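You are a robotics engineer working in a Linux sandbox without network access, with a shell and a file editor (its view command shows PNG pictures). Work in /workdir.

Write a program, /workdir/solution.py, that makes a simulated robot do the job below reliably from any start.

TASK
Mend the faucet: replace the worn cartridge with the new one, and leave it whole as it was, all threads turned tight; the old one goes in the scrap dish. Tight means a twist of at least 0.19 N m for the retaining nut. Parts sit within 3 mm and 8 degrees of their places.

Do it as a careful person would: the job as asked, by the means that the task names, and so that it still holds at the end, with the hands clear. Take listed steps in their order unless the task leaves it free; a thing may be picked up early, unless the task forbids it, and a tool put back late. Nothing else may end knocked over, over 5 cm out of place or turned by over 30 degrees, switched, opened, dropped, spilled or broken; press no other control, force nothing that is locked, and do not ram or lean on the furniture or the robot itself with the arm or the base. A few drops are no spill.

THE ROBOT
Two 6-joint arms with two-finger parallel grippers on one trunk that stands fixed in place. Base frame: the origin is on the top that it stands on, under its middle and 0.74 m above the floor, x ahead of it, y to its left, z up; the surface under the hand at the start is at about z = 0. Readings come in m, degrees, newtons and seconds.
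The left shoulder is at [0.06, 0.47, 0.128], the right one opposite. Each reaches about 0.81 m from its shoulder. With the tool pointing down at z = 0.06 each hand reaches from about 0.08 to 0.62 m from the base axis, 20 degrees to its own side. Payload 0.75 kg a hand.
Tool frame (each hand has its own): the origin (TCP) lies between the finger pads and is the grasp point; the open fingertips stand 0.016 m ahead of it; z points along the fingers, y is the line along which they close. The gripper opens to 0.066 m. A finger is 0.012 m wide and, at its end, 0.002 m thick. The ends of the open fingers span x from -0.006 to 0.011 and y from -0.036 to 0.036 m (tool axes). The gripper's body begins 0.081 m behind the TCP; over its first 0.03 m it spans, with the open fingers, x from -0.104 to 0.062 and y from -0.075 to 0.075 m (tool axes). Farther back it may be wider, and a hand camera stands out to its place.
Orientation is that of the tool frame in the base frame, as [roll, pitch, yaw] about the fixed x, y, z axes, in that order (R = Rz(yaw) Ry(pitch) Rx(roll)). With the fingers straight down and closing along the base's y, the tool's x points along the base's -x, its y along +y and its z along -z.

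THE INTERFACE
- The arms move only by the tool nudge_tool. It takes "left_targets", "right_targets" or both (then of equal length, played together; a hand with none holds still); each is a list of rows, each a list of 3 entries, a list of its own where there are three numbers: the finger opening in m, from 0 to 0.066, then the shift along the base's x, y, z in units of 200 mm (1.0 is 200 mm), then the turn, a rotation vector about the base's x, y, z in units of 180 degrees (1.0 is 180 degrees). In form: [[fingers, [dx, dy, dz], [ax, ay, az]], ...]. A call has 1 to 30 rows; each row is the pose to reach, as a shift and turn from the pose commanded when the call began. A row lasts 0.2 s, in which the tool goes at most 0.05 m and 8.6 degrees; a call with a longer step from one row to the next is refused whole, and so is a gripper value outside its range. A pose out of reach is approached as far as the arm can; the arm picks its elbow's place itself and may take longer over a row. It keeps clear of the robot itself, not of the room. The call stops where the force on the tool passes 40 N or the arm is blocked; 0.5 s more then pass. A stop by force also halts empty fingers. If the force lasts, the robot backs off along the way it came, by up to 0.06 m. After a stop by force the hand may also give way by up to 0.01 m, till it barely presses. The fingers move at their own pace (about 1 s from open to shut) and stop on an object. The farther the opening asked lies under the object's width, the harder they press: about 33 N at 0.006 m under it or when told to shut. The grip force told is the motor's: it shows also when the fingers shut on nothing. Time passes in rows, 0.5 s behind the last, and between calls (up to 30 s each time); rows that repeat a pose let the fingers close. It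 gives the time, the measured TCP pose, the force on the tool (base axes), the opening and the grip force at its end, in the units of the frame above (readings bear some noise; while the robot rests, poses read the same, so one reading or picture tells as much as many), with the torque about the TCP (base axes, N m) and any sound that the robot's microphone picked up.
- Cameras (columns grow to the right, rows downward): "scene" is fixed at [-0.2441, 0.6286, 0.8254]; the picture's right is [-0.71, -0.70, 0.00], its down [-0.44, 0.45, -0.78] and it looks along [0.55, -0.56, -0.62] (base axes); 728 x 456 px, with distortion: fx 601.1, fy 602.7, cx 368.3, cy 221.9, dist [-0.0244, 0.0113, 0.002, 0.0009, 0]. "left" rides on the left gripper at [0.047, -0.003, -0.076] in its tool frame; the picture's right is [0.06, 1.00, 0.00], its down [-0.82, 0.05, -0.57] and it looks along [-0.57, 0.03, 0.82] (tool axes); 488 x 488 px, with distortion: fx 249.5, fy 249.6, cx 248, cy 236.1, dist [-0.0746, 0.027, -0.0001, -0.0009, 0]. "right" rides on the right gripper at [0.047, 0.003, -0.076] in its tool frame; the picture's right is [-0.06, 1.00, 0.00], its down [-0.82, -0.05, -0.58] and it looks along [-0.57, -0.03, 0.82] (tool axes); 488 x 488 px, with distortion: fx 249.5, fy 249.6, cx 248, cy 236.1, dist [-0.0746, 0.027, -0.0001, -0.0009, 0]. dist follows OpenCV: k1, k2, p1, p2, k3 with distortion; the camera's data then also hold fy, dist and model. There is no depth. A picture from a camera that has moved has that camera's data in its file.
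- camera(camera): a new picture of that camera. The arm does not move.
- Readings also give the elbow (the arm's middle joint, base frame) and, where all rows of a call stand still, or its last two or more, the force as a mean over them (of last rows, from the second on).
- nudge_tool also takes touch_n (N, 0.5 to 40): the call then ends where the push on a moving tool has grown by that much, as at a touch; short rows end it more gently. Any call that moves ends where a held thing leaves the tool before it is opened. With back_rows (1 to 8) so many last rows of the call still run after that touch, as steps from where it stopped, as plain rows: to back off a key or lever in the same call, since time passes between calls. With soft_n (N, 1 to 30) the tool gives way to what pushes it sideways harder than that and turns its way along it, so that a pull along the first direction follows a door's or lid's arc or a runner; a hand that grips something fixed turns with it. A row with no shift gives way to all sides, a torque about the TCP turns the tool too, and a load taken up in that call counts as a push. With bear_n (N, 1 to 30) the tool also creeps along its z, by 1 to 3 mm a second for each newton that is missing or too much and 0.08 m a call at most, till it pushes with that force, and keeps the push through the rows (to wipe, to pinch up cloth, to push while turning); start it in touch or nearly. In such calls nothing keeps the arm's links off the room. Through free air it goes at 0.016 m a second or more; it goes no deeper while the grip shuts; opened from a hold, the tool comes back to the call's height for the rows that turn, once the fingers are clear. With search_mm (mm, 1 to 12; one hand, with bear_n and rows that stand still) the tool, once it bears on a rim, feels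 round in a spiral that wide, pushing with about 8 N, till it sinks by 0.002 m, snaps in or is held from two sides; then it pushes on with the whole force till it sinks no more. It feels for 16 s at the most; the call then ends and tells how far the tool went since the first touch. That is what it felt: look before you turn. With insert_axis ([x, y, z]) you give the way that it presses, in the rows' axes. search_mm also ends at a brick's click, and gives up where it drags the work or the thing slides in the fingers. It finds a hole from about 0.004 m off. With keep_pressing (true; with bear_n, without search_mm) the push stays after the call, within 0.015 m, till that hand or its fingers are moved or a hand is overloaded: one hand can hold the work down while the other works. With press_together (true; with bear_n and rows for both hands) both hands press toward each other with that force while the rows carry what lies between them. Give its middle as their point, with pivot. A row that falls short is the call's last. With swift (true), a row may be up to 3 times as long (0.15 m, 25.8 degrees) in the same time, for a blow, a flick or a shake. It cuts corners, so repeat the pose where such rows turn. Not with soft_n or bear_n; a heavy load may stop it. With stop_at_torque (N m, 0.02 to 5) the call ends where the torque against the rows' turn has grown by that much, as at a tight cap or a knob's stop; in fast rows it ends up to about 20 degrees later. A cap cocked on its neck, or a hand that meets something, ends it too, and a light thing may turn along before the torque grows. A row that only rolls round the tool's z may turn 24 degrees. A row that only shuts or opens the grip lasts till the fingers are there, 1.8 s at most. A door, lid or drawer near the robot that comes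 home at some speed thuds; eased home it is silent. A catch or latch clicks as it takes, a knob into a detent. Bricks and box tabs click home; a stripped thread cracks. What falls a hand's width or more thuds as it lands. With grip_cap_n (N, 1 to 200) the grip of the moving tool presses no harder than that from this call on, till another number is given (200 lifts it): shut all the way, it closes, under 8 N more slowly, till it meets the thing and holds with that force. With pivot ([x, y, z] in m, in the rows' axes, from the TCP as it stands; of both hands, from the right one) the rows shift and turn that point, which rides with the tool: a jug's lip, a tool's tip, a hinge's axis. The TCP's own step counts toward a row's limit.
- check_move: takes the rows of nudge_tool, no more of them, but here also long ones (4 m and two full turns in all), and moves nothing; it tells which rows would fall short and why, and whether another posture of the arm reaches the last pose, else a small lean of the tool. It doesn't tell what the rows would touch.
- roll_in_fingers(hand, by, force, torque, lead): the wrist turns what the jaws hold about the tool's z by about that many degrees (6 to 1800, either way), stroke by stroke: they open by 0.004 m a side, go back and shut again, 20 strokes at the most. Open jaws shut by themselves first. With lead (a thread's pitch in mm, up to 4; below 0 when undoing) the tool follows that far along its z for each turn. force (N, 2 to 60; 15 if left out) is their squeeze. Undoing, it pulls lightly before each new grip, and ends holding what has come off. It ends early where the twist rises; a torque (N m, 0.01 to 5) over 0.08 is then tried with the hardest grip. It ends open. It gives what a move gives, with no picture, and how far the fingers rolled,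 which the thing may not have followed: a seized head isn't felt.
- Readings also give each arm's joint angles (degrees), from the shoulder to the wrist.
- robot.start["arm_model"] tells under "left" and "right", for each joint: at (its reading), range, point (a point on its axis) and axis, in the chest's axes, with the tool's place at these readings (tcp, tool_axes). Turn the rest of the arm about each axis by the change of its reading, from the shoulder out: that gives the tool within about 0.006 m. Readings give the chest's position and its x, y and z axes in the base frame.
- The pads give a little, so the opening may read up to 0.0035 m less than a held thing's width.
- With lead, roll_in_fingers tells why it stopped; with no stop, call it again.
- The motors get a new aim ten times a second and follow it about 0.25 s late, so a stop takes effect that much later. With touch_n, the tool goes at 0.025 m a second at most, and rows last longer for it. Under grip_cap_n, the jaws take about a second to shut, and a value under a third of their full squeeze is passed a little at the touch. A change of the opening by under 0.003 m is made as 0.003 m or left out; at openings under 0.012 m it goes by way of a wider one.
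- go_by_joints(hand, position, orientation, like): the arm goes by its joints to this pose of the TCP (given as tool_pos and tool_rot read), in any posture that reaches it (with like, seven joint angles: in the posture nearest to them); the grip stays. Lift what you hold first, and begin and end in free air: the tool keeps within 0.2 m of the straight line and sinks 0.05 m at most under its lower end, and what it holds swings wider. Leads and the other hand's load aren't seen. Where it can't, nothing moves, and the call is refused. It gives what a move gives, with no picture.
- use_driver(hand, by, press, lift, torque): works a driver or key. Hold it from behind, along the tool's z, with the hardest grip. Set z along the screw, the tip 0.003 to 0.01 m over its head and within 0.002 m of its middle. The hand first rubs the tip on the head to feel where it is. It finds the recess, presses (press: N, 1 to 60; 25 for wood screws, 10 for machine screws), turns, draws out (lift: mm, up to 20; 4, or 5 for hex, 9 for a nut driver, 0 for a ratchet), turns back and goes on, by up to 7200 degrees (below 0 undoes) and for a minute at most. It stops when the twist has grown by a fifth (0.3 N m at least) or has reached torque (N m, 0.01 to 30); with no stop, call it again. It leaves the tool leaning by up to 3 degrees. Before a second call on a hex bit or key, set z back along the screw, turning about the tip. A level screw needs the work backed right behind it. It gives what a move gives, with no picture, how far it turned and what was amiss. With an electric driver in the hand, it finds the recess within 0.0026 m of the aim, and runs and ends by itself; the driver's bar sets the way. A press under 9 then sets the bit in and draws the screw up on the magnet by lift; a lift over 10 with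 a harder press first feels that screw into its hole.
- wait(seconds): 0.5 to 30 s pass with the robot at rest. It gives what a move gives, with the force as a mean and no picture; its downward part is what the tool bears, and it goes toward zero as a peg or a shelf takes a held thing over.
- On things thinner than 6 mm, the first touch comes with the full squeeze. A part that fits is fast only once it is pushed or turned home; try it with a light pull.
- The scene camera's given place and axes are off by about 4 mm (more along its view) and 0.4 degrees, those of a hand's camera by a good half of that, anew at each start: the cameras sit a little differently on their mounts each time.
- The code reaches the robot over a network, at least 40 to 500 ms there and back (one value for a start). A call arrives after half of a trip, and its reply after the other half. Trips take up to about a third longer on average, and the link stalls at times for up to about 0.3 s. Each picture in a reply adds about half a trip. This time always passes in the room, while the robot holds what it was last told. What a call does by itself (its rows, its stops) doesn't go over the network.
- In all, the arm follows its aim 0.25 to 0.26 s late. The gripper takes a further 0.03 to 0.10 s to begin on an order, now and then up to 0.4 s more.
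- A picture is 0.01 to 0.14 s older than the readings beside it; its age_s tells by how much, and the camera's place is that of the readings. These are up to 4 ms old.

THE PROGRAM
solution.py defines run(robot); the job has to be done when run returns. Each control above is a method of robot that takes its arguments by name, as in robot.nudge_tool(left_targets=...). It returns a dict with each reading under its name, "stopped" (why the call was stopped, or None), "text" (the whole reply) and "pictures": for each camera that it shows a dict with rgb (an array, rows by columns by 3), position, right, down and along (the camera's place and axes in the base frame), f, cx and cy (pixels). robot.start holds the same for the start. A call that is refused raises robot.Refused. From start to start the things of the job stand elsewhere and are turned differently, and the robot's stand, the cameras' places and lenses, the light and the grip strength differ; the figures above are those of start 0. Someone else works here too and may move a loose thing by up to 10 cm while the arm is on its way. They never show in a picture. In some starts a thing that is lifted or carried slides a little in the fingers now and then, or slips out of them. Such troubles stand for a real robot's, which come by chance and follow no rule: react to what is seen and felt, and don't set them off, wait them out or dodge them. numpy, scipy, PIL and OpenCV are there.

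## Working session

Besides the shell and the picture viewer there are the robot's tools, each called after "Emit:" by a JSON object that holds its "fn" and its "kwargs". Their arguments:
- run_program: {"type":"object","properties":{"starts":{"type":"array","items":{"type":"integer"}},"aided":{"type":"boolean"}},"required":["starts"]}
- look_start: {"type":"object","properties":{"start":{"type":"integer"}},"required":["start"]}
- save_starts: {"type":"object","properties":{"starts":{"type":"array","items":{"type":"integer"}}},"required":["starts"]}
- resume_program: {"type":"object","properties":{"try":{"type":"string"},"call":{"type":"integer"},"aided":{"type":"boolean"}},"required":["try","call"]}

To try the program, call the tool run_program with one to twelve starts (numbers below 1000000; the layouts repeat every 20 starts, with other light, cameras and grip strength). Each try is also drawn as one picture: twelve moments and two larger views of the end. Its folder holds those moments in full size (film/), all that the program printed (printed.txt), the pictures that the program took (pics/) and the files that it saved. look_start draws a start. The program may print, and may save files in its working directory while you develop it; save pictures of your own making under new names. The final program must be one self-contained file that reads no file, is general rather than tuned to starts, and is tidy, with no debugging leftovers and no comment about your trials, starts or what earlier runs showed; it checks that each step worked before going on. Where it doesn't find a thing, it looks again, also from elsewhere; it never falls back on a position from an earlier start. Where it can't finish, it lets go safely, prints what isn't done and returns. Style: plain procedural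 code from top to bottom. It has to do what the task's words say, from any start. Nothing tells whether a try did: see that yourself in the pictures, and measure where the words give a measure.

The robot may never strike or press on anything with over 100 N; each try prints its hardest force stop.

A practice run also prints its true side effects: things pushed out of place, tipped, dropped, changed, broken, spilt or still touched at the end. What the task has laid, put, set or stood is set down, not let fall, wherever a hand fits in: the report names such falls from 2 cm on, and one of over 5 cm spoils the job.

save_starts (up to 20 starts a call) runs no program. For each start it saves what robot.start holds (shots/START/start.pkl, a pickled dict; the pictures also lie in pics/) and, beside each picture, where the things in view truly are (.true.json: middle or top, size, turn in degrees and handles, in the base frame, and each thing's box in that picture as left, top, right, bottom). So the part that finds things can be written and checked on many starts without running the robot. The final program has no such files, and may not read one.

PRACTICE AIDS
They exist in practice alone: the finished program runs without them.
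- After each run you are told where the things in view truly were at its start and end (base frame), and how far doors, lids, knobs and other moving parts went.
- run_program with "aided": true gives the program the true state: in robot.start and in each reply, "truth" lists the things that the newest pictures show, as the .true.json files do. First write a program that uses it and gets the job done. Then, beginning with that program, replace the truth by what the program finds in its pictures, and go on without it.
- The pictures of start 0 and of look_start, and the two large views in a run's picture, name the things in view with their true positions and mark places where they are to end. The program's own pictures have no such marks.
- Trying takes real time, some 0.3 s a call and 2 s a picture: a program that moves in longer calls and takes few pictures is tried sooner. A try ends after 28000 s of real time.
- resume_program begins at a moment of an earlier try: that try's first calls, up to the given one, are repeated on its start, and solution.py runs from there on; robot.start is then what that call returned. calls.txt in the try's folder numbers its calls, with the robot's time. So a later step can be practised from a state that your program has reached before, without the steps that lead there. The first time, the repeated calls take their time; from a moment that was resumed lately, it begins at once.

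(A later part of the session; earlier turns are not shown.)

```bash
cd /workdir; wc -l runs/083_start316/calls.txt; sed -n 395,470p runs/083_start316/calls.txt | cut -c1-200; cat dev/src/50_job.py
```

```text
516 runs/083_start316/calls.txt
395 613.8 s nudge_tool
396 614.7 s nudge_tool
397 615.7 s nudge_tool
398 616.6 s nudge_tool
399 617.6 s nudge_tool
400 619.2 s nudge_tool
401 625.1 s nudge_tool
402 625.9 s nudge_tool
403 627.2 s nudge_tool
404 633.2 s nudge_tool
405 634.0 s nudge_tool
406 634.9 s nudge_tool
407 635.9 s nudge_tool
408 636.8 s nudge_tool
409 638.2 s nudge_tool
410 647.8 s nudge_tool
411 648.5 s nudge_tool
412 649.9 s nudge_tool
413 655.8 s nudge_tool
414 656.6 s nudge_tool
415 657.5 s nudge_tool
416 658.9 s nudge_tool
417 667.4 s nudge_tool
418 668.1 s nudge_tool
419 669.5 s nudge_tool
420 675.5 s nudge_tool
421 676.2 s nudge_tool
422 677.2 s nudge_tool
423 678.1 s nudge_tool
424 679.1 s nudge_tool
425 680.6 s nudge_tool
426 688.6 s nudge_tool
427 689.4 s nudge_tool
428 690.7 s nudge_tool
429 696.7 s nudge_tool
430 697.5 s nudge_tool
431 699.0 s nudge_tool
432 707.4 s nudge_tool
433 708.2 s nudge_tool
434 709.5 s nudge_tool
435 715.5 s nudge_tool
436 716.3 s nudge_tool
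437 717.8 s nudge_tool
438 723.9 s nudge_tool
439 724.9 s nudge_tool
440 725.8 s nudge_tool
441 726.8 s nudge_tool
442 727.8 s nudge_tool
443 728.7 s nudge_tool
444 729.7 s nudge_tool
445 730.6 s nudge_tool
446 731.4 s nudge_tool
447 732.9 s nudge_tool
448 736.3 s nudge_tool
449 736.4 s camera
450 738.4 s nudge_tool
451 740.5 s nudge_tool
452 740.6 s camera
453 741.5 s nudge_tool
454 743.2 s nudge_tool
455 743.3 s camera
456 744.4 s nudge_tool
457 746.3 s nudge_tool
458 746.3 s camera
459 748.2 s nudge_tool
460 750.8 s nudge_tool
461 754.6 s nudge_tool
462 754.6 s camera
463 755.9 s nudge_tool
464 758.3 s nudge_tool
465 759.2 s nudge_tool
466 760.2 s nudge_tool
467 761.2 s nudge_tool
468 762.3 s nudge_tool
469 763.5 s nudge_tool
470 764.6 s nudge_tool


# ---------------------------------------------------------------- getting a part to the right hand

def go_home(arm):
    travel(arm, own_side(arm, *HOME))


def scrapped(arm, name):
    """Tells whether a part is the worn cartridge and is in the dish."""
    rot, pos = pose_of(arm, name)
    return name == "cartridge" and "spare" in arm["things"] and pos[2] < 0.05 and in_dish(arm, pos + 0.03 * rot[:, 2])


def ready(arm, name):
    """Tells whether a part is on the faucet or in the dish, or stands where a straight grip can take it."""
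    pose = pose_of(arm, name)
    return name in arm["stack"] or scrapped(arm, name) or upright(pose) and room_to_go_on(arm, name, pose) > 0.003


def tell(left, right):
    """Passes on to the left arm what the right one knows."""
    left["stack"] = dict(right["stack"])
    left["things"] = {name: left["things"][name] if name in FIXED else chain(left["from right"], pose)
                      for name, pose in right["things"].items()}


def take_turns(arm, name, right, left):
    """An arm passes on what it knows of a part and goes out of the way; gives the other arm."""
    if arm is left:
        note_part(right, name, chain(undo(left["from right"]), pose_of(left, name)))
    else:
        tell(left, right)
    go_home(arm)
    return right if arm is left else left


def room_to_take(arm, name):
    return max(grip_room(arm, name, arm["things"][name], grip) for grip in SLANTED[name])


def choose_arm(name, right, left):
    """The arm that is nearer to a part, unless it lacks the room to take it and the other one doesn't."""
    tell(left, right)
    arms = [right, left] if right["things"][name][1][1] < 0 else [left, right]
    return max(arms, key=lambda arm: np.clip(room_to_take(arm, name), TIGHT, 0.005))


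def raking(arm, name):
    """The tool's poses with the fingertips over the back of a part, on its top, and drawn away from what hems the part in."""
    (rot, pos), (radius, height) = arm["things"][name], BOXES[name][0][4:]
    middle, lying, strokes = pos + rot[:, 2] * height / 2, abs(rot[2, 2]) < 0.7, []
    top, others = middle + UP * ((radius if lying else height / 2) - 0.007), arm["things"].keys() - {name, "table"}
    yaws = sorted(range(0, 360, 15), key=lambda yaw: -distance(arm, middle + np.outer([0.015, 0.04], yawed(yaw)[:, 0]), others).sum())
    for yaw in yaws[:5]:
        way, side = yawed(yaw).T[:2]
        tips = [top + UP * 0.02 - way * (0.013 if lying else 0.005), top, middle + 0.04 * way]
        for hand in [turn(side * lean) @ down(yaw + by) for lean in (0, 0.3, 0.6) for by in (90, -90)]:
            strokes.append([(hand, tip - 0.016 * hand[:, 2]) for tip in tips])
    return roomiest(strokes, lambda poses: min(room(arm, pose, [name], ground(arm, pos)) for pose in poses), 0.005, "to get at the " + name)


def rake(arm, name):
    """Draws a part that no grip can get at into the open with the shut fingers."""
    fingers(arm, 0)
    visit(arm, name, lambda: raised(raking(arm, name)[0], 0.03))
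    start, _, end = raking(arm, name)
    travel(arm, raised(start, 0.03))
    move(arm, start, step=0.006)
    settle(arm, start)
    lower(arm, raised(start, -0.02), 0.003)
    move(arm, end, step=0.003, free=False)
    lift_clear(arm, "faucet")
    fingers(arm, OPEN)
    search(arm, name, wide=False)


def next_place(arm, right, turns):
    """A pose for the held part on the table, from which the right hand can go on with it."""
    def gap(pose):
        theirs = chain(undo(arm["from right"]), pose)
        if stretch(right, down(0), theirs[1] + UP * 0.08) > REACH - 0.02 or standing_room(arm, pose) < 0.003:
            return -1.0
        return min(standing_room(arm, pose), room_to_go_on(dict(right, held=None), arm["held"], theirs))

    return roomiest(stands(arm, free_places(arm), turns), gap, 0.03, "to put the %s down" % arm["held"])


def fetch(arm, name, right):
    """A hand takes a part and puts it down, more upright if it has fallen, where the right hand can go on with it."""
    fallen = not upright(arm["things"][name])
    pick(arm, name, SLANTED)
    turns = (0, 25, -25, 60, -60) + (120, -120, 180) * fallen
    put_down(arm, lambda holder: next_place(holder, right, turns))
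    if fallen and tilt_of(arm["things"][name][0]) < 45:
        search(arm, name, wide=False)


def free_hand(arm):
    """Puts down what the fingers still hold, or else opens them and rises; tells whether it put something down."""
    width, place = reading(arm, "width"), tool(arm)[1]
    if arm["held"] and width > 0.003 and not (width < arm["width"] - 0.003 and off_axis(arm, place) < 0.03):
        arm["width"] = width
        if place[2] < 0.24:
            lift_clear(arm)
        park(arm)
        return True
    if arm["held"]:
        arm["things"][arm["held"]] = np.eye(3), np.r_[place[:2], arm["table"]]
    let_go(arm, OPEN)
    move(arm, raised(tool(arm), max(0.25 - place[2], 0.0)), step=0.008)
    return False


def attempt(step, name, right, left):
    """Runs a step of the right hand with a part, which is fetched first where it lies awkwardly or out of reach, or raked free.

    After a mishap the hand is freed, the part is searched for, if need be by the other hand too, and the step begins anew.
    """
    arm, mishaps, lost = right, 0, False
    for tries in range(16):
        try:
            if lost and not free_hand(arm):
                score = search(arm, name, wide=mishaps % 3 == 0)
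                if score < CLEAR or mishaps == 4:
                    arm = take_turns(arm, name, right, left)
                    search(arm, name, wide=True, least=min(score, CLEAR))
            lost = False
            if arm is left:
                arm = take_turns(left, name, right, left)
            if ready(right, name):
                return step(right, name)
            if choose_arm(name, right, left) is left:
                arm = take_turns(right, name, right, left)
            if room_to_take(arm, name) > (TIGHT if tries > 3 else 0):
                fetch(arm, name, right)
            else:
                rake(arm, name)
        except (RuntimeError, right["robot"].Refused) as trouble:
            print("Mishap: %s." % trouble)
            mishaps, lost = mishaps + 1, True
            if mishaps == 7:
                break
    raise RuntimeError("the tries with the %s keep failing" % name)


# ---------------------------------------------------------------- the job

def look_around(right, left):
    """Each hand looks over its side; the faucet, which both of them see, ties their frames together."""
    swing(left, own_side(left, *HOME))
    right["stack"], views = dict(SEATS), survey(right)
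    for name, near in [("faucet", (0.22, -0.07)), ("dish", (0.3, -0.33)), ("card", (0.5, -0.03))]:
        right["things"][name] = spot(right, views, name, near, 0.16)[0]
    right["things"]["wall behind the card"] = np.eye(3), right["things"]["card"][1]
    swing(right, own_side(right, *HOME))
    views, faucet = survey(left), right["things"]["faucet"]
    places = grid(np.r_[faucet[1][:2], left["table"]], 0.048, 0.008)
    seen = scan(views, EDGES["faucet"], places, 0.008, yaw_of(faucet[0]) + np.arange(-6, 7, 3))[0]
    left["from right"], right["from right"] = chain(seen, undo(faucet)), (np.eye(3), np.zeros(3))
    right["things"]["spare"] = chain(undo(left["from right"]), spot(left, views, "cartridge", (0.28, 0.25), 0.18)[0])
    swing(left, own_side(left, *HOME))


def take_off(arm, name):
    """Takes a part off the faucet and stands it aside."""
    pick(arm, name)
    park(arm)
    if not sight(arm, name, [look(arm)], 0.003):
        raise RuntimeError("the %s doesn't stand where it was put" % name)


def scrap(arm, name):
    """Takes the worn cartridge and stands it in the dish; the new one then goes by its name."""
    def stand():
        rot, pos = arm["things"]["dish"]
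        places = pos + np.array(sorted(grid(UP * DISH, 0.015, 0.015), key=np.linalg.norm)) @ rot.T
        return roomiest(stands(arm, places, (0, 45, -45, 90, -90)), lambda pose: standing_room(arm, pose), MARGIN, "over the dish")

    if not scrapped(arm, name):
        pick(arm, name)
        visit(arm, "dish", lambda: raised(chain(stand(), undo(arm["in hand"])), 0.12))
        set_down(arm, stand(), "dish")
        view = look(arm)
        if not (sight(arm, name, [view], 0.003) and sight(arm, "dish", [view], 0.004) and scrapped(arm, name)):
            raise RuntimeError("the worn cartridge doesn't stand in the dish")
    arm["things"].update(scrap=arm["things"][name], cartridge=arm["things"].pop("spare"))


def put_on(arm, name):
    """Puts a part on the faucet, makes it fast and checks that it shows there."""
    pick(arm, name)
    mount(arm)
    if name == "handle":
        snap_on(arm)
    arm["stack"][name] = SEATS[name] + THREAD * (name == "nut")
    if name == "nut":
        tighten(arm)
    let_go(arm, arm["grip"]["opening"])
    lift_clear(arm)
    if not sight(arm, "faucet", [look(arm)], 0.003):
        raise RuntimeError("the %s doesn't show on the faucet" % name)


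def run(robot):
    right, left = make_arm(robot, "right"), make_arm(robot, "left")
    to_do = ([("take the %s off" % name, take_off, name) for name in ("handle", "shroud", "nut", "ring")]
             + [("put the worn cartridge in the dish", scrap, "cartridge")]
             + [("put the %s on" % name, put_on, name) for name in SEATS])
    try:
        look_around(right, left)
        while to_do:
            attempt(*to_do[0][1:], right, left)
            to_do.pop(0)
        print("The faucet is mended.")
    except Exception as trouble:
        print("Stopped, because %s. Not done: %s." % (trouble, ", ".join(step[0] for step in to_do)))
    for arm in (left, right):
        try:
            free_hand(arm)
            go_home(arm)
        except Exception as trouble:
            print("The %s hand stays where it is, because %s." % (arm["hand"], trouble))
```

Emit:
{"fn": "run_program", "kwargs": {"starts": [318,319,320,321,322,323]}}

```text
start 318: the program ran to its end; ended at 827 s after 427 calls; force stops 0; side effects: none; picture: runs/084_start318/film.png
truly, at the start (base frame, m): faucet body middle [0.148, -0.045, 0.065], turned -86.0 degrees; new cartridge middle [0.222, 0.175, 0.042], turned -91.0 degrees; chrome shroud middle [0.152, -0.095, 0.143], turned -86.0 degrees; faucet handle middle [0.15, -0.066, 0.189], turned -86.0 degrees; worn cartridge middle [0.152, -0.095, 0.147], turned -86.0 degrees; scrap dish top [0.224, -0.36, 0.004], turned -90.0 degrees; scrap dish middle [0.224, -0.36, 0.014], turned -90.0 degrees; faucet leaflet middle [0.448, -0.064, 0.133], turned -90.0 degrees
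truly, at the end (base frame, m): faucet body middle [0.148, -0.045, 0.065], turned -86.0 degrees; new cartridge middle [0.152, -0.095, 0.147], turned -86.0 degrees; chrome shroud middle [0.152, -0.095, 0.143], turned 26.0 degrees; faucet handle middle [0.15, -0.067, 0.189], turned -86.0 degrees; worn cartridge middle [0.226, -0.362, 0.046], turned -146.0 degrees; scrap dish top [0.224, -0.36, 0.004], turned -90.0 degrees; scrap dish middle [0.224, -0.36, 0.014], turned -90.0 degrees; faucet leaflet middle [0.448, -0.064, 0.133], turned -90.0 degrees
The faucet is mended.

start 319: the program ran to its end; ended at 698 s after 424 calls; force stops 0; side effects: none; picture: runs/084_start319/film.png
truly, at the start (base frame, m): faucet body middle [0.253, -0.096, 0.065], turned -79.0 degrees; new cartridge middle [0.236, 0.227, 0.042], turned -114.0 degrees; chrome shroud middle [0.263, -0.145, 0.143], turned -79.0 degrees; faucet handle middle [0.257, -0.117, 0.189], turned -79.0 degrees; worn cartridge middle [0.263, -0.145, 0.147], turned -79.0 degrees; scrap dish top [0.297, -0.342, 0.004], turned -88.0 degrees; scrap dish middle [0.297, -0.342, 0.014], turned -88.0 degrees
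truly, at the end (base frame, m): faucet body middle [0.253, -0.096, 0.065], turned -79.0 degrees; new cartridge middle [0.263, -0.146, 0.147], turned -79.0 degrees; chrome shroud middle [0.263, -0.145, 0.143], turned -78.0 degrees; retaining nut middle [0.263, -0.145, 0.14], turned -40.0 degrees; faucet handle middle [0.257, -0.117, 0.189], turned -79.0 degrees; worn cartridge middle [0.3, -0.344, 0.046], turned -152.0 degrees; scrap dish top [0.297, -0.342, 0.004], turned -88.0 degrees; scrap dish middle [0.297, -0.342, 0.014], turned -88.0 degrees
The faucet is mended.

start 320: the program ran to its end; ended at 818 s after 417 calls; force stops 0; side effects: none; picture: runs/084_start320/film.png
truly, at the start (base frame, m): faucet body middle [0.183, -0.034, 0.065], turned -61.0 degrees; new cartridge middle [0.241, 0.24, 0.042], turned -70.0 degrees; chrome shroud middle [0.207, -0.078, 0.143], turned -61.0 degrees; faucet handle middle [0.193, -0.053, 0.189], turned -61.0 degrees; worn cartridge middle [0.207, -0.078, 0.147], turned -61.0 degrees; scrap dish top [0.297, -0.31, 0.004], turned -110.0 degrees; scrap dish middle [0.297, -0.31, 0.014], turned -110.0 degrees; faucet leaflet middle [0.505, -0.005, 0.133], turned -93.0 degrees
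truly, at the end (base frame, m): faucet body middle [0.183, -0.034, 0.065], turned -61.0 degrees; new cartridge middle [0.207, -0.078, 0.147], turned -61.0 degrees; chrome shroud middle [0.208, -0.078, 0.143], turned -60.0 degrees; retaining nut middle [0.207, -0.078, 0.14], turned -23.0 degrees; faucet handle middle [0.193, -0.053, 0.189], turned -60.0 degrees; worn cartridge middle [0.297, -0.311, 0.046], turned -147.0 degrees; scrap dish top [0.297, -0.31, 0.004], turned -110.0 degrees; scrap dish middle [0.297, -0.31, 0.014], turned -110.0 degrees
The faucet is mended.

start 321: the program ran to its end; ended at 806 s after 466 calls; force stops 0; side effects: none; picture: runs/084_start321/film.png
truly, at the start (base frame, m): faucet body middle [0.2, -0.093, 0.065], turned -45.0 degrees; new cartridge middle [0.275, 0.202, 0.042], turned -104.0 degrees; chrome shroud middle [0.236, -0.128, 0.143], turned -45.0 degrees; faucet handle middle [0.215, -0.108, 0.189], turned -45.0 degrees; scrap dish top [0.263, -0.327, 0.004], turned -77.0 degrees; scrap dish middle [0.263, -0.327, 0.014], turned -77.0 degrees
truly, at the end (base frame, m): faucet body middle [0.2, -0.093, 0.065], turned -45.0 degrees; new cartridge middle [0.236, -0.128, 0.147], turned -44.0 degrees; chrome shroud middle [0.236, -0.129, 0.143], turned -44.0 degrees; faucet handle middle [0.215, -0.108, 0.189], turned -44.0 degrees; worn cartridge middle [0.264, -0.328, 0.046], turned -144.0 degrees; scrap dish top [0.263, -0.327, 0.004], turned -77.0 degrees; scrap dish middle [0.263, -0.327, 0.014], turned -77.0 degrees
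Mishap: the shroud slipped in the fingers.
Mishap: the cartridge slipped in the fingers.
The faucet is mended.

start 322: the program ran to its end; ended at 745 s after 415 calls; force stops 0; side effects: none; picture: runs/084_start322/film.png
truly, at the start (base frame, m): faucet body middle [0.144, -0.015, 0.065], turned -83.0 degrees; new cartridge middle [0.242, 0.255, 0.042], turned -89.0 degrees; chrome shroud middle [0.15, -0.064, 0.143], turned -83.0 degrees; faucet handle middle [0.147, -0.036, 0.189], turned -83.0 degrees; worn cartridge middle [0.15, -0.064, 0.147], turned -83.0 degrees; scrap dish top [0.259, -0.313, 0.004], turned -73.0 degrees; scrap dish middle [0.259, -0.313, 0.014], turned -73.0 degrees
truly, at the end (base frame, m): faucet body middle [0.144, -0.015, 0.065], turned -83.0 degrees; new cartridge middle [0.15, -0.065, 0.147], turned -84.0 degrees; chrome shroud middle [0.149, -0.065, 0.143], turned -83.0 degrees; retaining nut middle [0.15, -0.064, 0.14], turned -61.0 degrees; faucet handle middle [0.147, -0.036, 0.189], turned -84.0 degrees; worn cartridge middle [0.261, -0.313, 0.046], turned -142.0 degrees; scrap dish top [0.259, -0.313, 0.004], turned -73.0 degrees; scrap dish middle [0.259, -0.313, 0.014], turned -73.0 degrees
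The faucet is mended.

start 323: the program ran to its end; ended at 887 s after 443 calls; force stops 0; side effects: none; picture: runs/084_start323/film.png
truly, at the start (base frame, m): faucet body middle [0.236, 0.026, 0.065], turned -69.0 degrees; new cartridge middle [0.349, 0.214, 0.042], turned -100.0 degrees; chrome shroud middle [0.253, -0.021, 0.143], turned -69.0 degrees; faucet handle middle [0.243, 0.006, 0.189], turned -69.0 degrees; worn cartridge middle [0.253, -0.021, 0.147], turned -69.0 degrees; scrap dish top [0.358, -0.317, 0.004], turned -75.0 degrees; scrap dish middle [0.358, -0.317, 0.014], turned -75.0 degrees; faucet leaflet middle [0.6, -0.022, 0.133], turned -91.0 degrees
truly, at the end (base frame, m): faucet body middle [0.236, 0.026, 0.065], turned -69.0 degrees; new cartridge middle [0.253, -0.021, 0.147], turned -69.0 degrees; chrome shroud middle [0.253, -0.021, 0.143], turned -69.0 degrees; faucet handle middle [0.243, 0.006, 0.189], turned -69.0 degrees; worn cartridge middle [0.359, -0.317, 0.046], turned -153.0 degrees; scrap dish top [0.358, -0.317, 0.004], turned -75.0 degrees; scrap dish middle [0.358, -0.317, 0.014], turned -75.0 degrees
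The faucet is mended.
```

View /workdir/runs/084_start318/film.png

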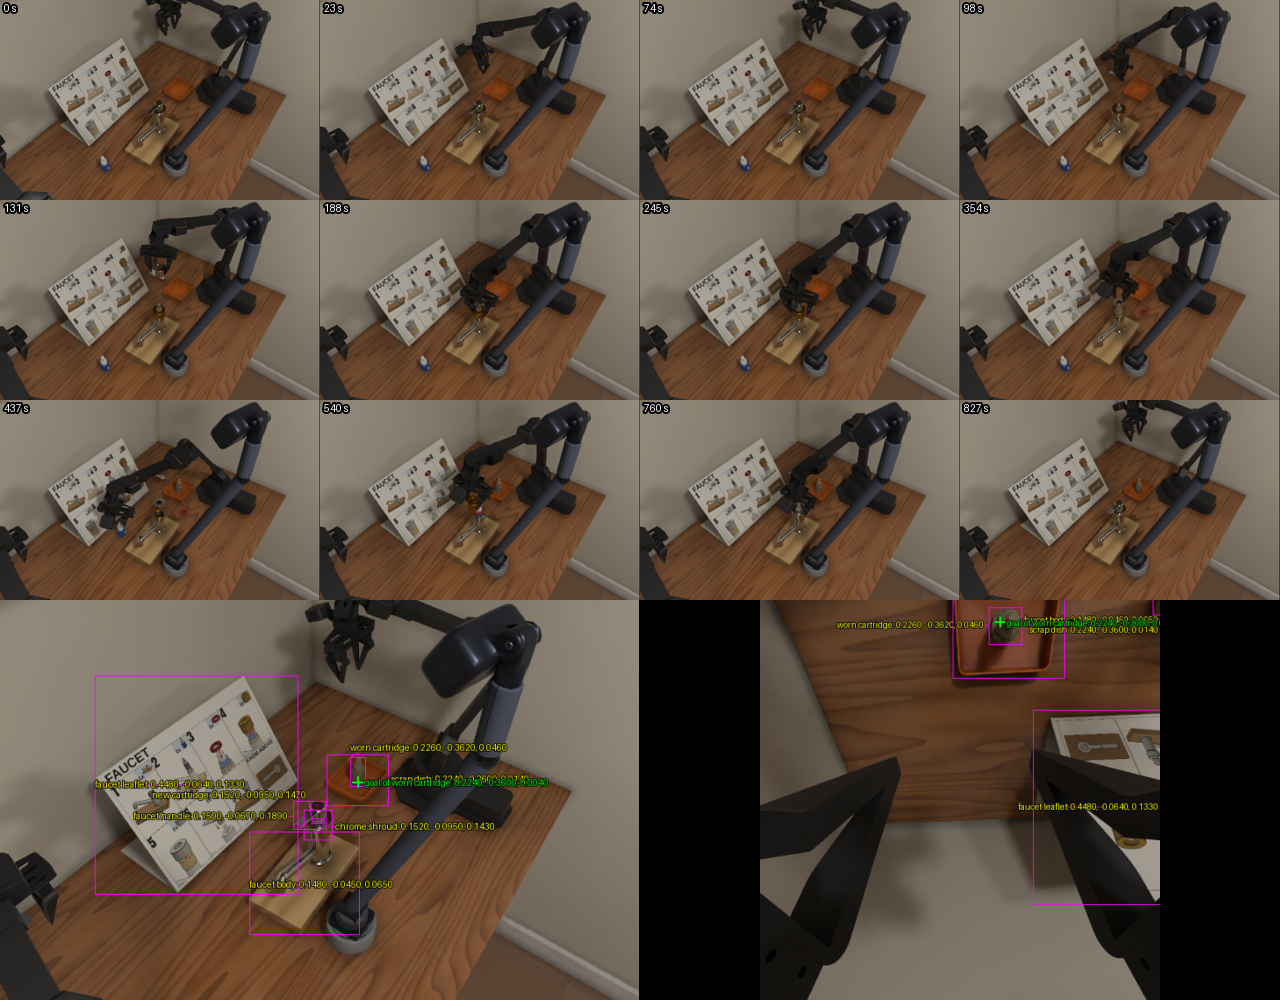

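View /workdir/runs/084_start321/film.png

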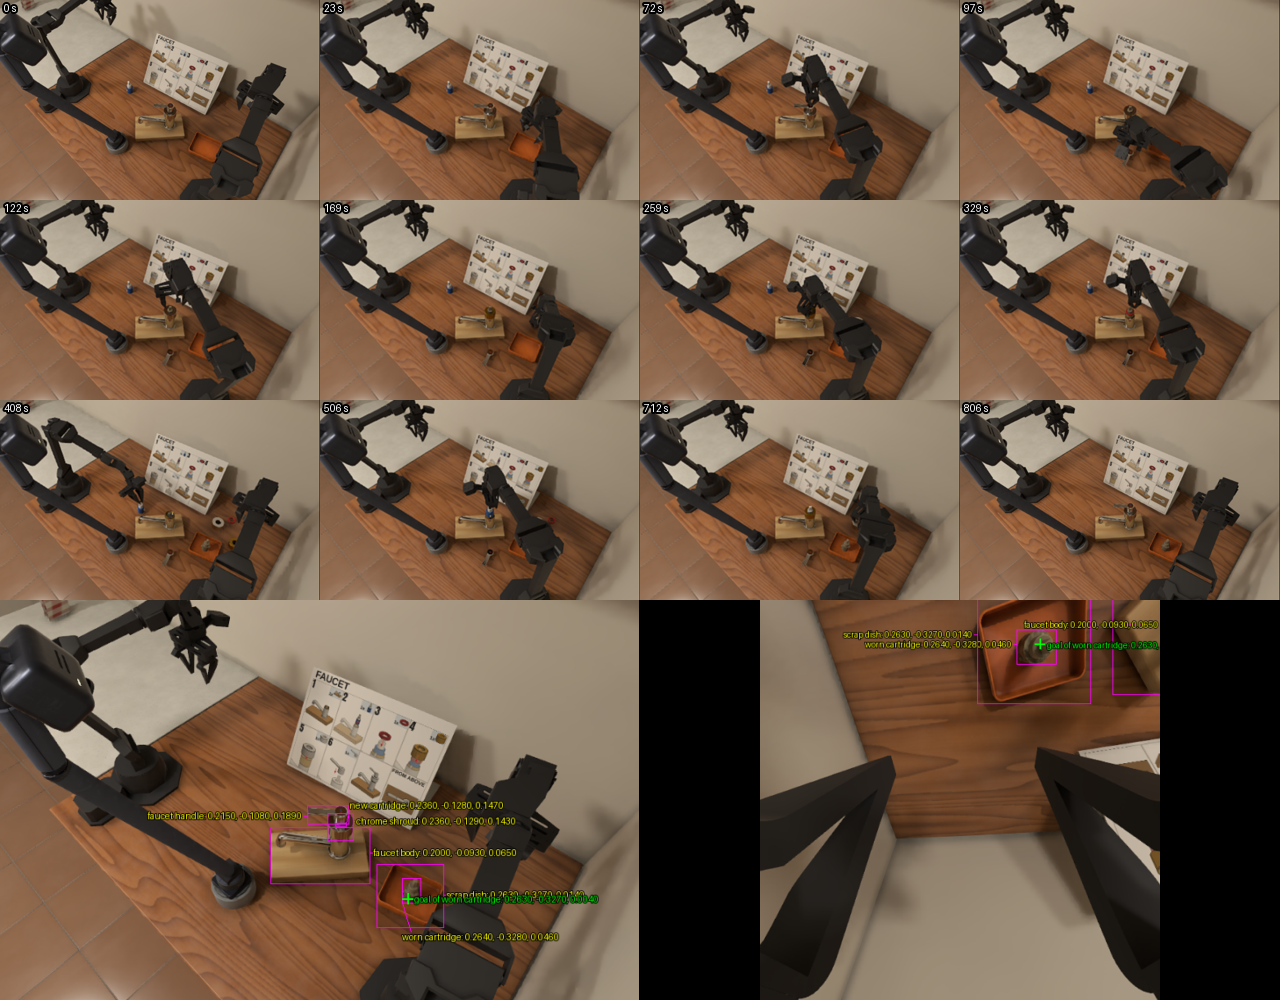

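```bash
cd /workdir; cat dev/src/40_handling.py; cat dev/src/25_things.py
```

```text
# ---------------------------------------------------------------- taking and putting

# How far over its seat a part is lined up, and how far over it the part may stop and still count as on it.
ENTRY = {"cartridge": 0.028, "ring": 0.024, "nut": 0.03, "shroud": 0.035, "handle": 0.025}
SEATED = {"cartridge": 0.008, "ring": 0.008, "nut": 0.003, "shroud": 0.004, "handle": 0.008}


def grip_room(arm, name, pose, grip):
    """The room for a grip on a part at this pose and, if the grip is a straight one, on the faucet too."""
    hand, faucet = chain(pose, grip["pose"]), ["faucet", name, *arm["stack"]]
    skip = faucet if pose[1][2] > arm["table"] + 0.09 else [name]
    if hand[0][2, 2] > -0.4 or clearance(arm, [hand], skip, opening=grip["opening"])[0] < TIGHT:
        return -1.0
    here = room(arm, hand, skip, ground(arm, pose[1]), grip["opening"])
    return min(here, room(arm, chain(seat(arm, name), grip["pose"]), faucet)) if grip["straight"] else here


def room_to_go_on(arm, name, pose):
    """The room for a straight grip on an upright part, or for a grip that brings a fallen one nearer to upright."""
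    tilt = tilt_of(pose[0])
    options = [grip for grip in SLANTED[name] if abs(LEANS[grip["lean"]]) < tilt - 45] or STRAIGHT[name]
    return max(grip_room(arm, name, pose, grip) for grip in options)


def choose_grip(arm, name, options):
    """The handiest grip that has room; among slanted ones, that is a level one, and of one lean the one that bends the wrist least."""
    pose = pose_of(arm, name)
    easy = pose[0].T @ down(bearing(arm, pose[1]), 15)
    if not options[0]["straight"]:
        options = sorted(options, key=lambda grip: (abs(pose[0][2] @ grip["pose"][0][:, 1]) > 0.18, list(LEANS).index(grip["lean"]),
                                                    np.linalg.norm(grip["pose"][0] - easy)))
    return roomiest(options, lambda grip: (grip_room(arm, name, pose, grip) - TIGHT) / 4 ** abs(LEANS[grip["lean"]] / 90) + TIGHT,
                    MARGIN, "to take the " + name)


def over(arm, name, pose):
    """The pose, raised till the fingers and what they hold are well above a thing."""
    hangs = np.linalg.norm(arm["in hand"][1]) if arm["held"] else 0.016
    return within_reach(arm, raised(pose, max(top_of(arm, name) + hangs + MARGIN + 0.002 - pose[1][2], 0.03)))


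def straddle(arm, name, options):
    """Brings the open fingers down around a part, along their own faces."""
    def around():
        return chain(pose_of(arm, name), arm["grip"]["pose"])

    def above():
        (rot, pos), goal = over(arm, thing, around()), around()
        return rot, pos - goal[0][:, 1] * (goal[0][:, 1] @ (pos - goal[1]))

    def viewpoint():
        arm["grip"] = choose_grip(arm, name, options)
        arm["opening"] = arm["grip"]["opening"]
        return above()

    thing = "faucet" if name in arm["stack"] else name
    view = visit(arm, thing, viewpoint)
    move(arm, above())
    move(arm, around(), step=0.008)
    if not sight(arm, thing, [view, look(arm)], 0.001):
        raise RuntimeError("the %s isn't between the fingers" % name)
    settle(arm, around())


def shut_on(arm, name):
    arm["width"] = fingers(arm, 0)
    if abs(arm["width"] - arm["grip"]["width"]) > 0.004:
        raise RuntimeError("the fingers don't shut on the " + name)


def note_grip(arm, name):
    """Notes how a part that is still in its place sits in the shut fingers."""
    (rot, pos), pose = tool(arm), pose_of(arm, name)
    if name == "cartridge" and arm["grip"]["straight"]:
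        pose = yawed((yaw_of(rot) - yaw_of(pose[0]) + 90) % 180 - 90) @ pose[0], pose[1]
    spread = [0.001, 0.001, 0.001 * (name in arm["stack"]), 0, 0, 0.03 * (name == "handle")]
    seen, score = fit([look(arm)], edges_of(name, pose[0]), pose, spread)
    arm["held"], arm["in hand"], arm["missed"] = name, chain(undo((rot, pos)), seen if score > 0.3 else pose), []
    arm["stack"].pop(name, None)
    arm["things"].pop(name, None)


def check_grip(arm, view):
    """Measures anew how the held part sits in the fingers, in which it may have slid or swung round the pads."""
    hand, name, found = tool(arm), arm["held"], []
    rot, pos = chain(hand, arm["in hand"])
    pads = (hand[1] + PADS * hand[0][:, 2] - pos) @ rot
    for swing in np.radians(np.arange(-60, 61, 15)):
        swung = turn(hand[0][:, 1] * swing) @ rot
        spread = [0.002, 0.001, 0.004, 0, 0.1 * bool(swing), 0.02 * (name == "handle")]
        pose, score = fit([view], shifted(edges_of(name, swung), *-pads), (swung, pos + rot @ pads), spread, hand[0])
        found.append((chain(pose, (np.eye(3), -pads)), score - 0.35 * bool(swing)))
    pose, score = max(found, key=lambda pair: pair[1])
    if score > 0.3:
        arm["in hand"] = chain(undo(hand), pose)


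def let_go(arm, opening):
    """Takes the push off the hand, then opens it."""
    arm["held"] = None
    play(arm, [joints(arm)], free=False)
    fingers(arm, opening)


def lift_clear(arm, name=None):
    """Rises slowly and straight till the hand and its load are above a thing, or above the faucet if they are on it."""
    place = tool(arm)[1]
    on_faucet = off_axis(arm, place) < 0.04 and place[2] > arm["table"] + 0.11
    move(arm, over(arm, name or ("faucet" if on_faucet else "table"), tool(arm)), step=0.006)


def pick(arm, name, kind=STRAIGHT):
    """Takes a part from where it is and lifts it."""
    straddle(arm, name, kind[name])
    if name == "nut" and name in arm["stack"]:
        unscrew(arm)
    shut_on(arm, name)
    note_grip(arm, name)
    lift_clear(arm)


def lower(arm, goal, press):
    """Lowers the tool toward a pose till it bears on something and the arm trails by press; tells how far above the pose that is."""
    height = tool(arm)[1][2] - goal[1][2]
    for aim in np.linspace(height, -press - 0.001, int(height / 0.008) + 3)[1:]:
        move(arm, raised(goal, aim), step=0.003, free=False)
        height = tool(arm)[1][2] - goal[1][2]
        if height - aim > press + 0.005 * (reading(arm, "ft_force")[2] < 7):
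            break
    return height


def set_down(arm, pose, on="table"):
    """Puts the held part down at a pose and withdraws the hand."""
    name, goal = arm["held"], chain(pose, undo(arm["in hand"]))
    if reading(arm, "width") < arm["grip"]["width"] - 0.006:    # it has slid in the fingers and may hang by its end
        travel(arm, raised(goal, 0.1))
    else:
        travel(arm, over(arm, on, goal))
        move(arm, raised(goal, 0.01), step=0.008, free=False)
    lower(arm, goal, 0.003)
    arm["things"][name] = pose[0], np.r_[chain(tool(arm), arm["in hand"])[1][:2], pose[1][2]]
    let_go(arm, arm["grip"]["opening"])
    if name == "handle" and arm["grip"]["lean"] == 70:    # a finger is under the lever
        move(arm, chain(tool(arm), (np.eye(3), -0.035 * UP)), step=0.005)
    lift_clear(arm, name)


def stands(arm, places, turns):
    """Poses for the held part at these places, as upright as the grip allows, with the tool turned so far from the arm's direction."""
    hand, tilt = arm["in hand"][0].T, LEANS[arm["grip"]["lean"]]
    rot = yawed(np.degrees(np.arctan2(hand[0, 1], hand[1, 1])))
    x, _, z = turn([0, np.radians(tilt), 0]) @ rot @ hand[:, 2]
    lean = np.degrees(np.arctan2(x, -z))
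    tilt += lean - np.clip(lean, -40, 60)
    rot = turn([0, np.radians(tilt), 0]) @ rot
    return [(yawed(bearing(arm, place) + by) @ rot, place + UP * foot_height(arm["held"], tilt)) for place in places for by in turns]


def free_places(arm):
    """Places on the table, but not in the dish, the nearest to the hand first."""
    places = grid([0.3, 0, arm["table"]], 0.44, 0.02)
    places = places[(abs(places[:, 0] - 0.3) < 0.21) & (ground(arm, places) == 0)]
    return places[np.argsort(np.linalg.norm(places - tool(arm)[1], axis=1))]


def standing_room(arm, pose):
    return room(arm, chain(pose, undo(arm["in hand"])), floor=0, opening=OPEN)


def put_down(arm, place):
    """Sets the held part down at the pose that place(arm) gives.

    A handle that lay on its head is stood on its lever's tip first, and its hub is drawn down so that it swings between the pads.
    """
    lean, lever = arm["grip"]["lean"], 0.075
    if arm["held"] != "handle" or lean not in (-125, 145):
        return set_down(arm, place(arm))
    grip = grips(0.012, 0.055, 0.028, [180 * (lean > 0)], [lean - LEANS[lean]])[0]
    swung = {"grip": grip, "in hand": undo(grip["pose"]), "width": 0.025}
    pose = place({**arm, **swung})
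    rot, pos = chain(pose, grip["pose"])
    arc = [(rot, pos + pose[0] @ [lever * (np.cos(a) - 1), 0, lever * np.sin(a) - 0.015]) for a in np.radians(np.linspace(75, 10, 6))]
    travel(arm, raised(arc[0], 0.04))
    arm.update(swung)
    for point in arc:
        move(arm, point, step=0.004, free=False)
    set_down(arm, pose)


def parking_place(arm):
    """A pose for the held part on a free place of the table, on the arm's own side and well within its reach."""
    shoulder = arm["points"][0]
    places = [place for place in free_places(arm) if place[1] / shoulder[1] > 0.32 and np.linalg.norm(place - shoulder) < 0.47]
    return roomiest(stands(arm, places, (0, 60, -60, 120, -120)), lambda pose: standing_room(arm, pose), 0.03, "for the " + arm["held"])


def park(arm):
    check_grip(arm, look(arm))
    put_down(arm, parking_place)


def peek(arm):
    """A pose from which the camera sees the faucet's top past the held part."""
    rot, pos = chain(seat(arm, arm["held"]), undo(arm["in hand"]))
    return over(arm, "faucet", (rot, pos - 0.04 * rot[:, 0]))


def mount(arm):
    """Lowers the held part onto its seat on the faucet and keeps hold of it."""
    name = arm["held"]
    check_grip(arm, visit(arm, "faucet", lambda: peek(arm)))
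    goal = chain(seat(arm, name), undo(arm["in hand"]))
    if tilt_of(goal[0]) < 170:
        raise RuntimeError("the %s has swung in the fingers" % name)
    move(arm, over(arm, "faucet", goal))
    move(arm, raised(goal, ENTRY[name]), step=0.006)
    settle(arm, raised(goal, ENTRY[name]), 0.0005)
    if lower(arm, goal, 0.005) > SEATED[name]:
        raise RuntimeError("the %s doesn't go onto its seat" % name)


# ---------------------------------------------------------------- the things, each from the middle of its foot

# The faucet's parts from the bottom up, and the height at which each one sits.
SEATS = {"cartridge": 0.105, "ring": 0.145, "nut": 0.123, "shroud": 0.126, "handle": 0.169}
THREAD = 0.0046      # how much higher the nut sits on the start of its thread
BLOCK = 0.0305       # the height of the block that the faucet stands on
DISH = 0.004         # the height of the dish's floor
SOCKET = np.vstack([circle(0.0215, 0.128), circle(0.018, 0.128)])
NECK = np.vstack([circle(0.012, 0.0596, 32), rectangle(0.0057, 0.0037, 0.0843)])
EDGES = {
    "faucet": shifted(rectangle(0.1193, 0.0644, BLOCK, 12), -0.05, 0, 0),
    "dish": rectangle(0.0637, 0.0535, 0.027, 10),
    "card": np.vstack([stroke([-0.2115, y, z], [0.2115, y, z], 14) for y, z in [(-0.097, 0), (0.047, 0.265)]]
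                      + [stroke([x, -0.097, 0], [x, 0.047, 0.265], 10) for x in (-0.2115, 0.2115)]),
    "cartridge": np.vstack([circle(0.0175, 0.0402), circle(0.0122, 0.041, 24), NECK]),
    "ring": np.vstack([circle(0.0194, 0.008), circle(0.0125, 0.0075, 32)]),
    "nut": np.vstack([circle(0.0255, 0.0325), circle(0.0127, 0.032, 32)]),
    "shroud": np.vstack([circle(0.0288, 0.0337), circle(0.0135, 0.032, 32)]),
    "handle": np.vstack([circle(0.013, 0.028), circle(0.0158, 0.0245, 16),
                         stroke([-0.0725, 0.008, 0.0358], [-0.0725, -0.008, 0.0358])]
                        + [stroke([-0.02, y, 0.0268], [-0.0725, y, 0.0358], 14) for y in (0.008, -0.008)]
                        + [shifted(circle(0.002, 0.0282, 8), 0, y, 0) for y in (0.00295, -0.00295)])}

LEANING = -12, -28, -44   # the tilts of a part that is cocked or leans on something, or of the handle on its lever's tip
STEEP = 78                # the ring's tilt when it stands against something
SIDEWAYS = 84             # the handle's tilt when its lever lies on edge
ON_EDGE = [98, -98]       # how it is then turned round its own axis

# The edges of parts that lean, lie or stand on their heads, by their tilt.
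WHOLE_CARTRIDGE = np.vstack([circle(0.0175, 0, 16), circle(0.0175, 0.04, 24), circle(0.012, 0.0596, 16), outline(0.0175, 0, 0.04, 16),
                             outline(0.012, 0.041, 0.0596, 8), outline(0.0055, 0.062, 0.084, 8)])
TILTED = {
    **{(name, tilt): EDGES[name] for name in SEATS for tilt in (0, *LEANING[:2])},
    **{("cartridge", tilt): WHOLE_CARTRIDGE for tilt in (*LEANING, 90)},
    ("ring", STEEP): np.vstack([EDGES["ring"], circle(0.0194, 0)]),
    ("nut", 90): np.vstack([circle(0.025, 0, 32), circle(0.025, 0.0325, 32), outline(0.025, 0, 0.0325, 16)]),
    ("nut", 180): np.vstack([circle(0.0255, 0), circle(0.0222, 0, 32), circle(0.0127, 0.031, 24)]),
    ("shroud", 90): np.vstack([circle(0.0295, 0, 32), circle(0.0295, 0.033, 32), outline(0.0295, 0, 0.033, 16)]),
    ("shroud", 180): np.vstack([circle(0.029, 0), circle(0.0135, 0.032, 32)]),
    ("handle", SIDEWAYS): np.vstack(
        [circle(0.0152, 0, 24), circle(0.0158, 0.025, 24), outline(0.0155, 0, 0.025, 8), outline(0.009, 0, 0.025, 8)]
        + [stroke([-0.02, y, z], [-0.0725, y, z + 0.009], 10) for y in (0.008, -0.008) for z in (0.023, 0.026)]),
    ("handle", 173): np.vstack(
        [circle(0.0152, 0), rectangle(0.0068, 0.0045, 0, 4), stroke([-0.072, 0.008, 0.0307], [-0.072, -0.008, 0.0307])]
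        + [stroke([-0.02, y, 0.0204], [-0.072, y, 0.0307], 14) for y in (0.008, -0.008)])}

FIXED = ("table", "robot", "side walls")

# The room that things take, as upright rounded boxes: x, y, half length, half width, rounding, top.
BOXES = {
    "table": [[0, 0, 1, 1, 0, 0]],
    "robot": [[0, 0, 0, 0, 0.03, 1], [0, 0, 0, 0, 0.06, 0.1]]
             + [[0.06, y, 0, 0, radius, top] for y in (0.47, -0.47) for radius, top in [(0.125, 0.08), (0.1, 0.15)]],
    "side walls": [[0, -0.7, 1, 0.1, 0, 1], [0, 0.7, 1, 0.1, 0, 1]],
    "wall behind the card": [[0.51, 0, 0.4, 1, 0, 1]],
    "faucet": [[-0.05, 0, 0.12, 0.065, 0, BLOCK], [0, 0, 0, 0, 0.027, 0.129], [-0.08, 0, 0.06, 0, 0.012, 0.125]],
    "dish": [[0.063 * s, 0, 0, 0.055, 0.003, 0.028] for s in (1, -1)] + [[0, 0.053 * s, 0.065, 0, 0.003, 0.028] for s in (1, -1)],
    "card": [[0, 0.012 * i, 0.212, 0.097 - 0.012 * i, 0, 0.0442 * (i + 1)] for i in range(6)],
    "scrap": [[0, 0, 0, 0, 0.03, 0.09]],
    "spare": [[0, 0, 0, 0, 0.021, 0.084]],
    "cartridge": [[0, 0, 0, 0, 0.021, 0.04], [0, 0, 0, 0, 0.012, 0.084]],
    "ring": [[0, 0, 0, 0, 0.02, 0.008]],
    "nut": [[0, 0, 0, 0, 0.026, 0.033]],
    "shroud": [[0, 0, 0, 0, 0.03, 0.034]],
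    "handle": [[0, 0, 0, 0, 0.016, 0.028], [-0.035, 0, 0, 0, 0.016, 0.034], [-0.062, 0, 0, 0, 0.016, 0.039]]}

# The room that half a hand takes, as balls in the tool frame: x, y, z, radius, share of the opening in y.
BALLS = np.array([[0.002, 0.003, 0.008, 0.009, 0.5], [0, 0.008, -0.015, 0.018, 0.5], [0, 0.012, -0.045, 0.028, 0.5],
                  [0, 0.055, -0.083, 0.025, 0], [0, 0, -0.085, 0.03, 0], [0.047, 0, -0.08, 0.016, 0],
                  [-0.06, 0, -0.12, 0.03, 0], [-0.098, 0, -0.11, 0.03, 0], [0, 0, -0.13, 0.045, 0], [0, 0, -0.19, 0.045, 0]])

# The tool's leans against a part, the handiest first, and the tilt at which each one can put the part down.
LEANS = {35: 0, 55: 0, 0: 0, -35: 0, 70: 20, 75: 90, -75: -90, 90: 90, -90: -90, 110: 90, -110: -90, -125: -90, 145: 90,
         180: 180, 160: 180, -160: 180}
ANY_WAY = [180, 150, 210, 120, 240, 90, 270, 60, 300, 30, 330, 0]
PADS = 0.006         # how far ahead of the TCP the pads hold a part


def grips(height, opening, width, yaws=ANY_WAY, leans=None):
    """Ways to take a part at a height on its axis: the tool's pose in its frame, the fingers' opening, their width when shut."""
    return [dict(pose=(down(yaw, lean), UP * height - PADS * down(yaw, lean)[:, 2]), lean=lean, straight=not leans,
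                 opening=opening, width=width) for lean in leans or [0] for yaw in yaws]


# Straight grips are for taking parts off and putting them on, slanted ones for fetching them and standing them up.
STRAIGHT = {"handle": grips(0.014, 0.055, 0.028, [180, 0]), "shroud": grips(0.017, OPEN, 0.0572), "nut": grips(0.017, OPEN, 0.0496),
            "ring": grips(0.0118, 0.06, 0.038), "cartridge": grips(0.074, 0.04, 0.007, [180, 0])}
SLANTED = {"handle": grips(0.014, 0.055, 0.028, [180, 0], [35, 55, 0, -35, 180, 160, -160])
           + grips(0.008, 0.055, 0.026, ON_EDGE, [70, 90, -90, 110, -110])
           + grips(0.012, 0.055, 0.028, [0], [-125]) + grips(0.012, 0.055, 0.028, [180], [145]),
           "shroud": grips(0.017, OPEN, 0.0572, leans=LEANS), "nut": grips(0.017, OPEN, 0.0496, leans=LEANS),
           "ring": grips(0.0118, 0.06, 0.038, leans=LEANS),
           "cartridge": grips(0.057, 0.055, 0.0226, leans=LEANS) + grips(0.009, 0.06, 0.034, leans=[75, -75, 90, -90, 110, -110])}


def edges_of(name, rot):
    """The edges of a thing that is turned like this, without those of its underside."""
    tilts = [tilt for part, tilt in TILTED if part == name]
    model = TILTED[name, min(tilts, key=lambda tilt: abs(abs(tilt) - tilt_of(rot)))] if tilts else EDGES[name]
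    return model[model[:, :2] @ rot[2, :2] > -0.008] if tilt_of(rot) > 45 else model


def upright(pose):
    return tilt_of(pose[0]) < 5


def foot_height(name, tilt):
    """How high the middle of a tilted part's foot is over what the part rests on."""
    radius, height = {"cartridge": (0.0175, 0), "handle": (0.014, 0.028)}.get(name, BOXES[name][0][4:])
    return radius * abs(np.sin(np.radians(tilt))) + height * max(-np.cos(np.radians(tilt)), 0)


def in_dish(arm, places):
    rot, pos = arm["things"]["dish"]
    return (abs((places - pos) @ rot)[..., :2] < [0.06, 0.05]).all(-1)


def ground(arm, places):
    """How high over the table a part rests at these places."""
    rot, pos = arm["things"]["faucet"]
    return BLOCK * (abs((places - pos) @ rot + [0.05, 0, 0])[..., :2] < [0.12, 0.065]).all(-1) + DISH * in_dish(arm, places)


def off_axis(arm, place):
    """How far a place is from the faucet's axis."""
    return np.linalg.norm((place - arm["things"]["faucet"][1])[:2])


def seat(arm, name):
    """Where a part sits on the faucet, or is to be put on it."""
    return raised(arm["things"]["faucet"], arm["stack"].get(name, SEATS[name] + THREAD * (name == "nut")))


def pose_of(arm, name):
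    return seat(arm, name) if name in arm["stack"] else arm["things"][name]


def faucet_top(arm):
    """The edges that show on top of the faucet as it now stands: those of the topmost part, and all."""
    if not arm["stack"]:
        return SOCKET, SOCKET
    name, height = list(arm["stack"].items())[-1]
    own = shifted(EDGES[name], 0, 0, height)
    return own, own if name in ("cartridge", "handle") else np.vstack([own, shifted(NECK, 0, 0, SEATS["cartridge"])])


def top_of(arm, name):
    """How high a thing reaches; for the faucet, with the parts that are on it."""
    rot, pos = pose_of(arm, name)
    own = pos[2] + max(rot[2] @ [x, y, z] + radius * np.hypot(*rot[2, :2]) for x, y, _, _, radius, top in BOXES[name] for z in (0, top))
    return max([own] + [top_of(arm, part) for part in arm["stack"] if name == "faucet"])
```

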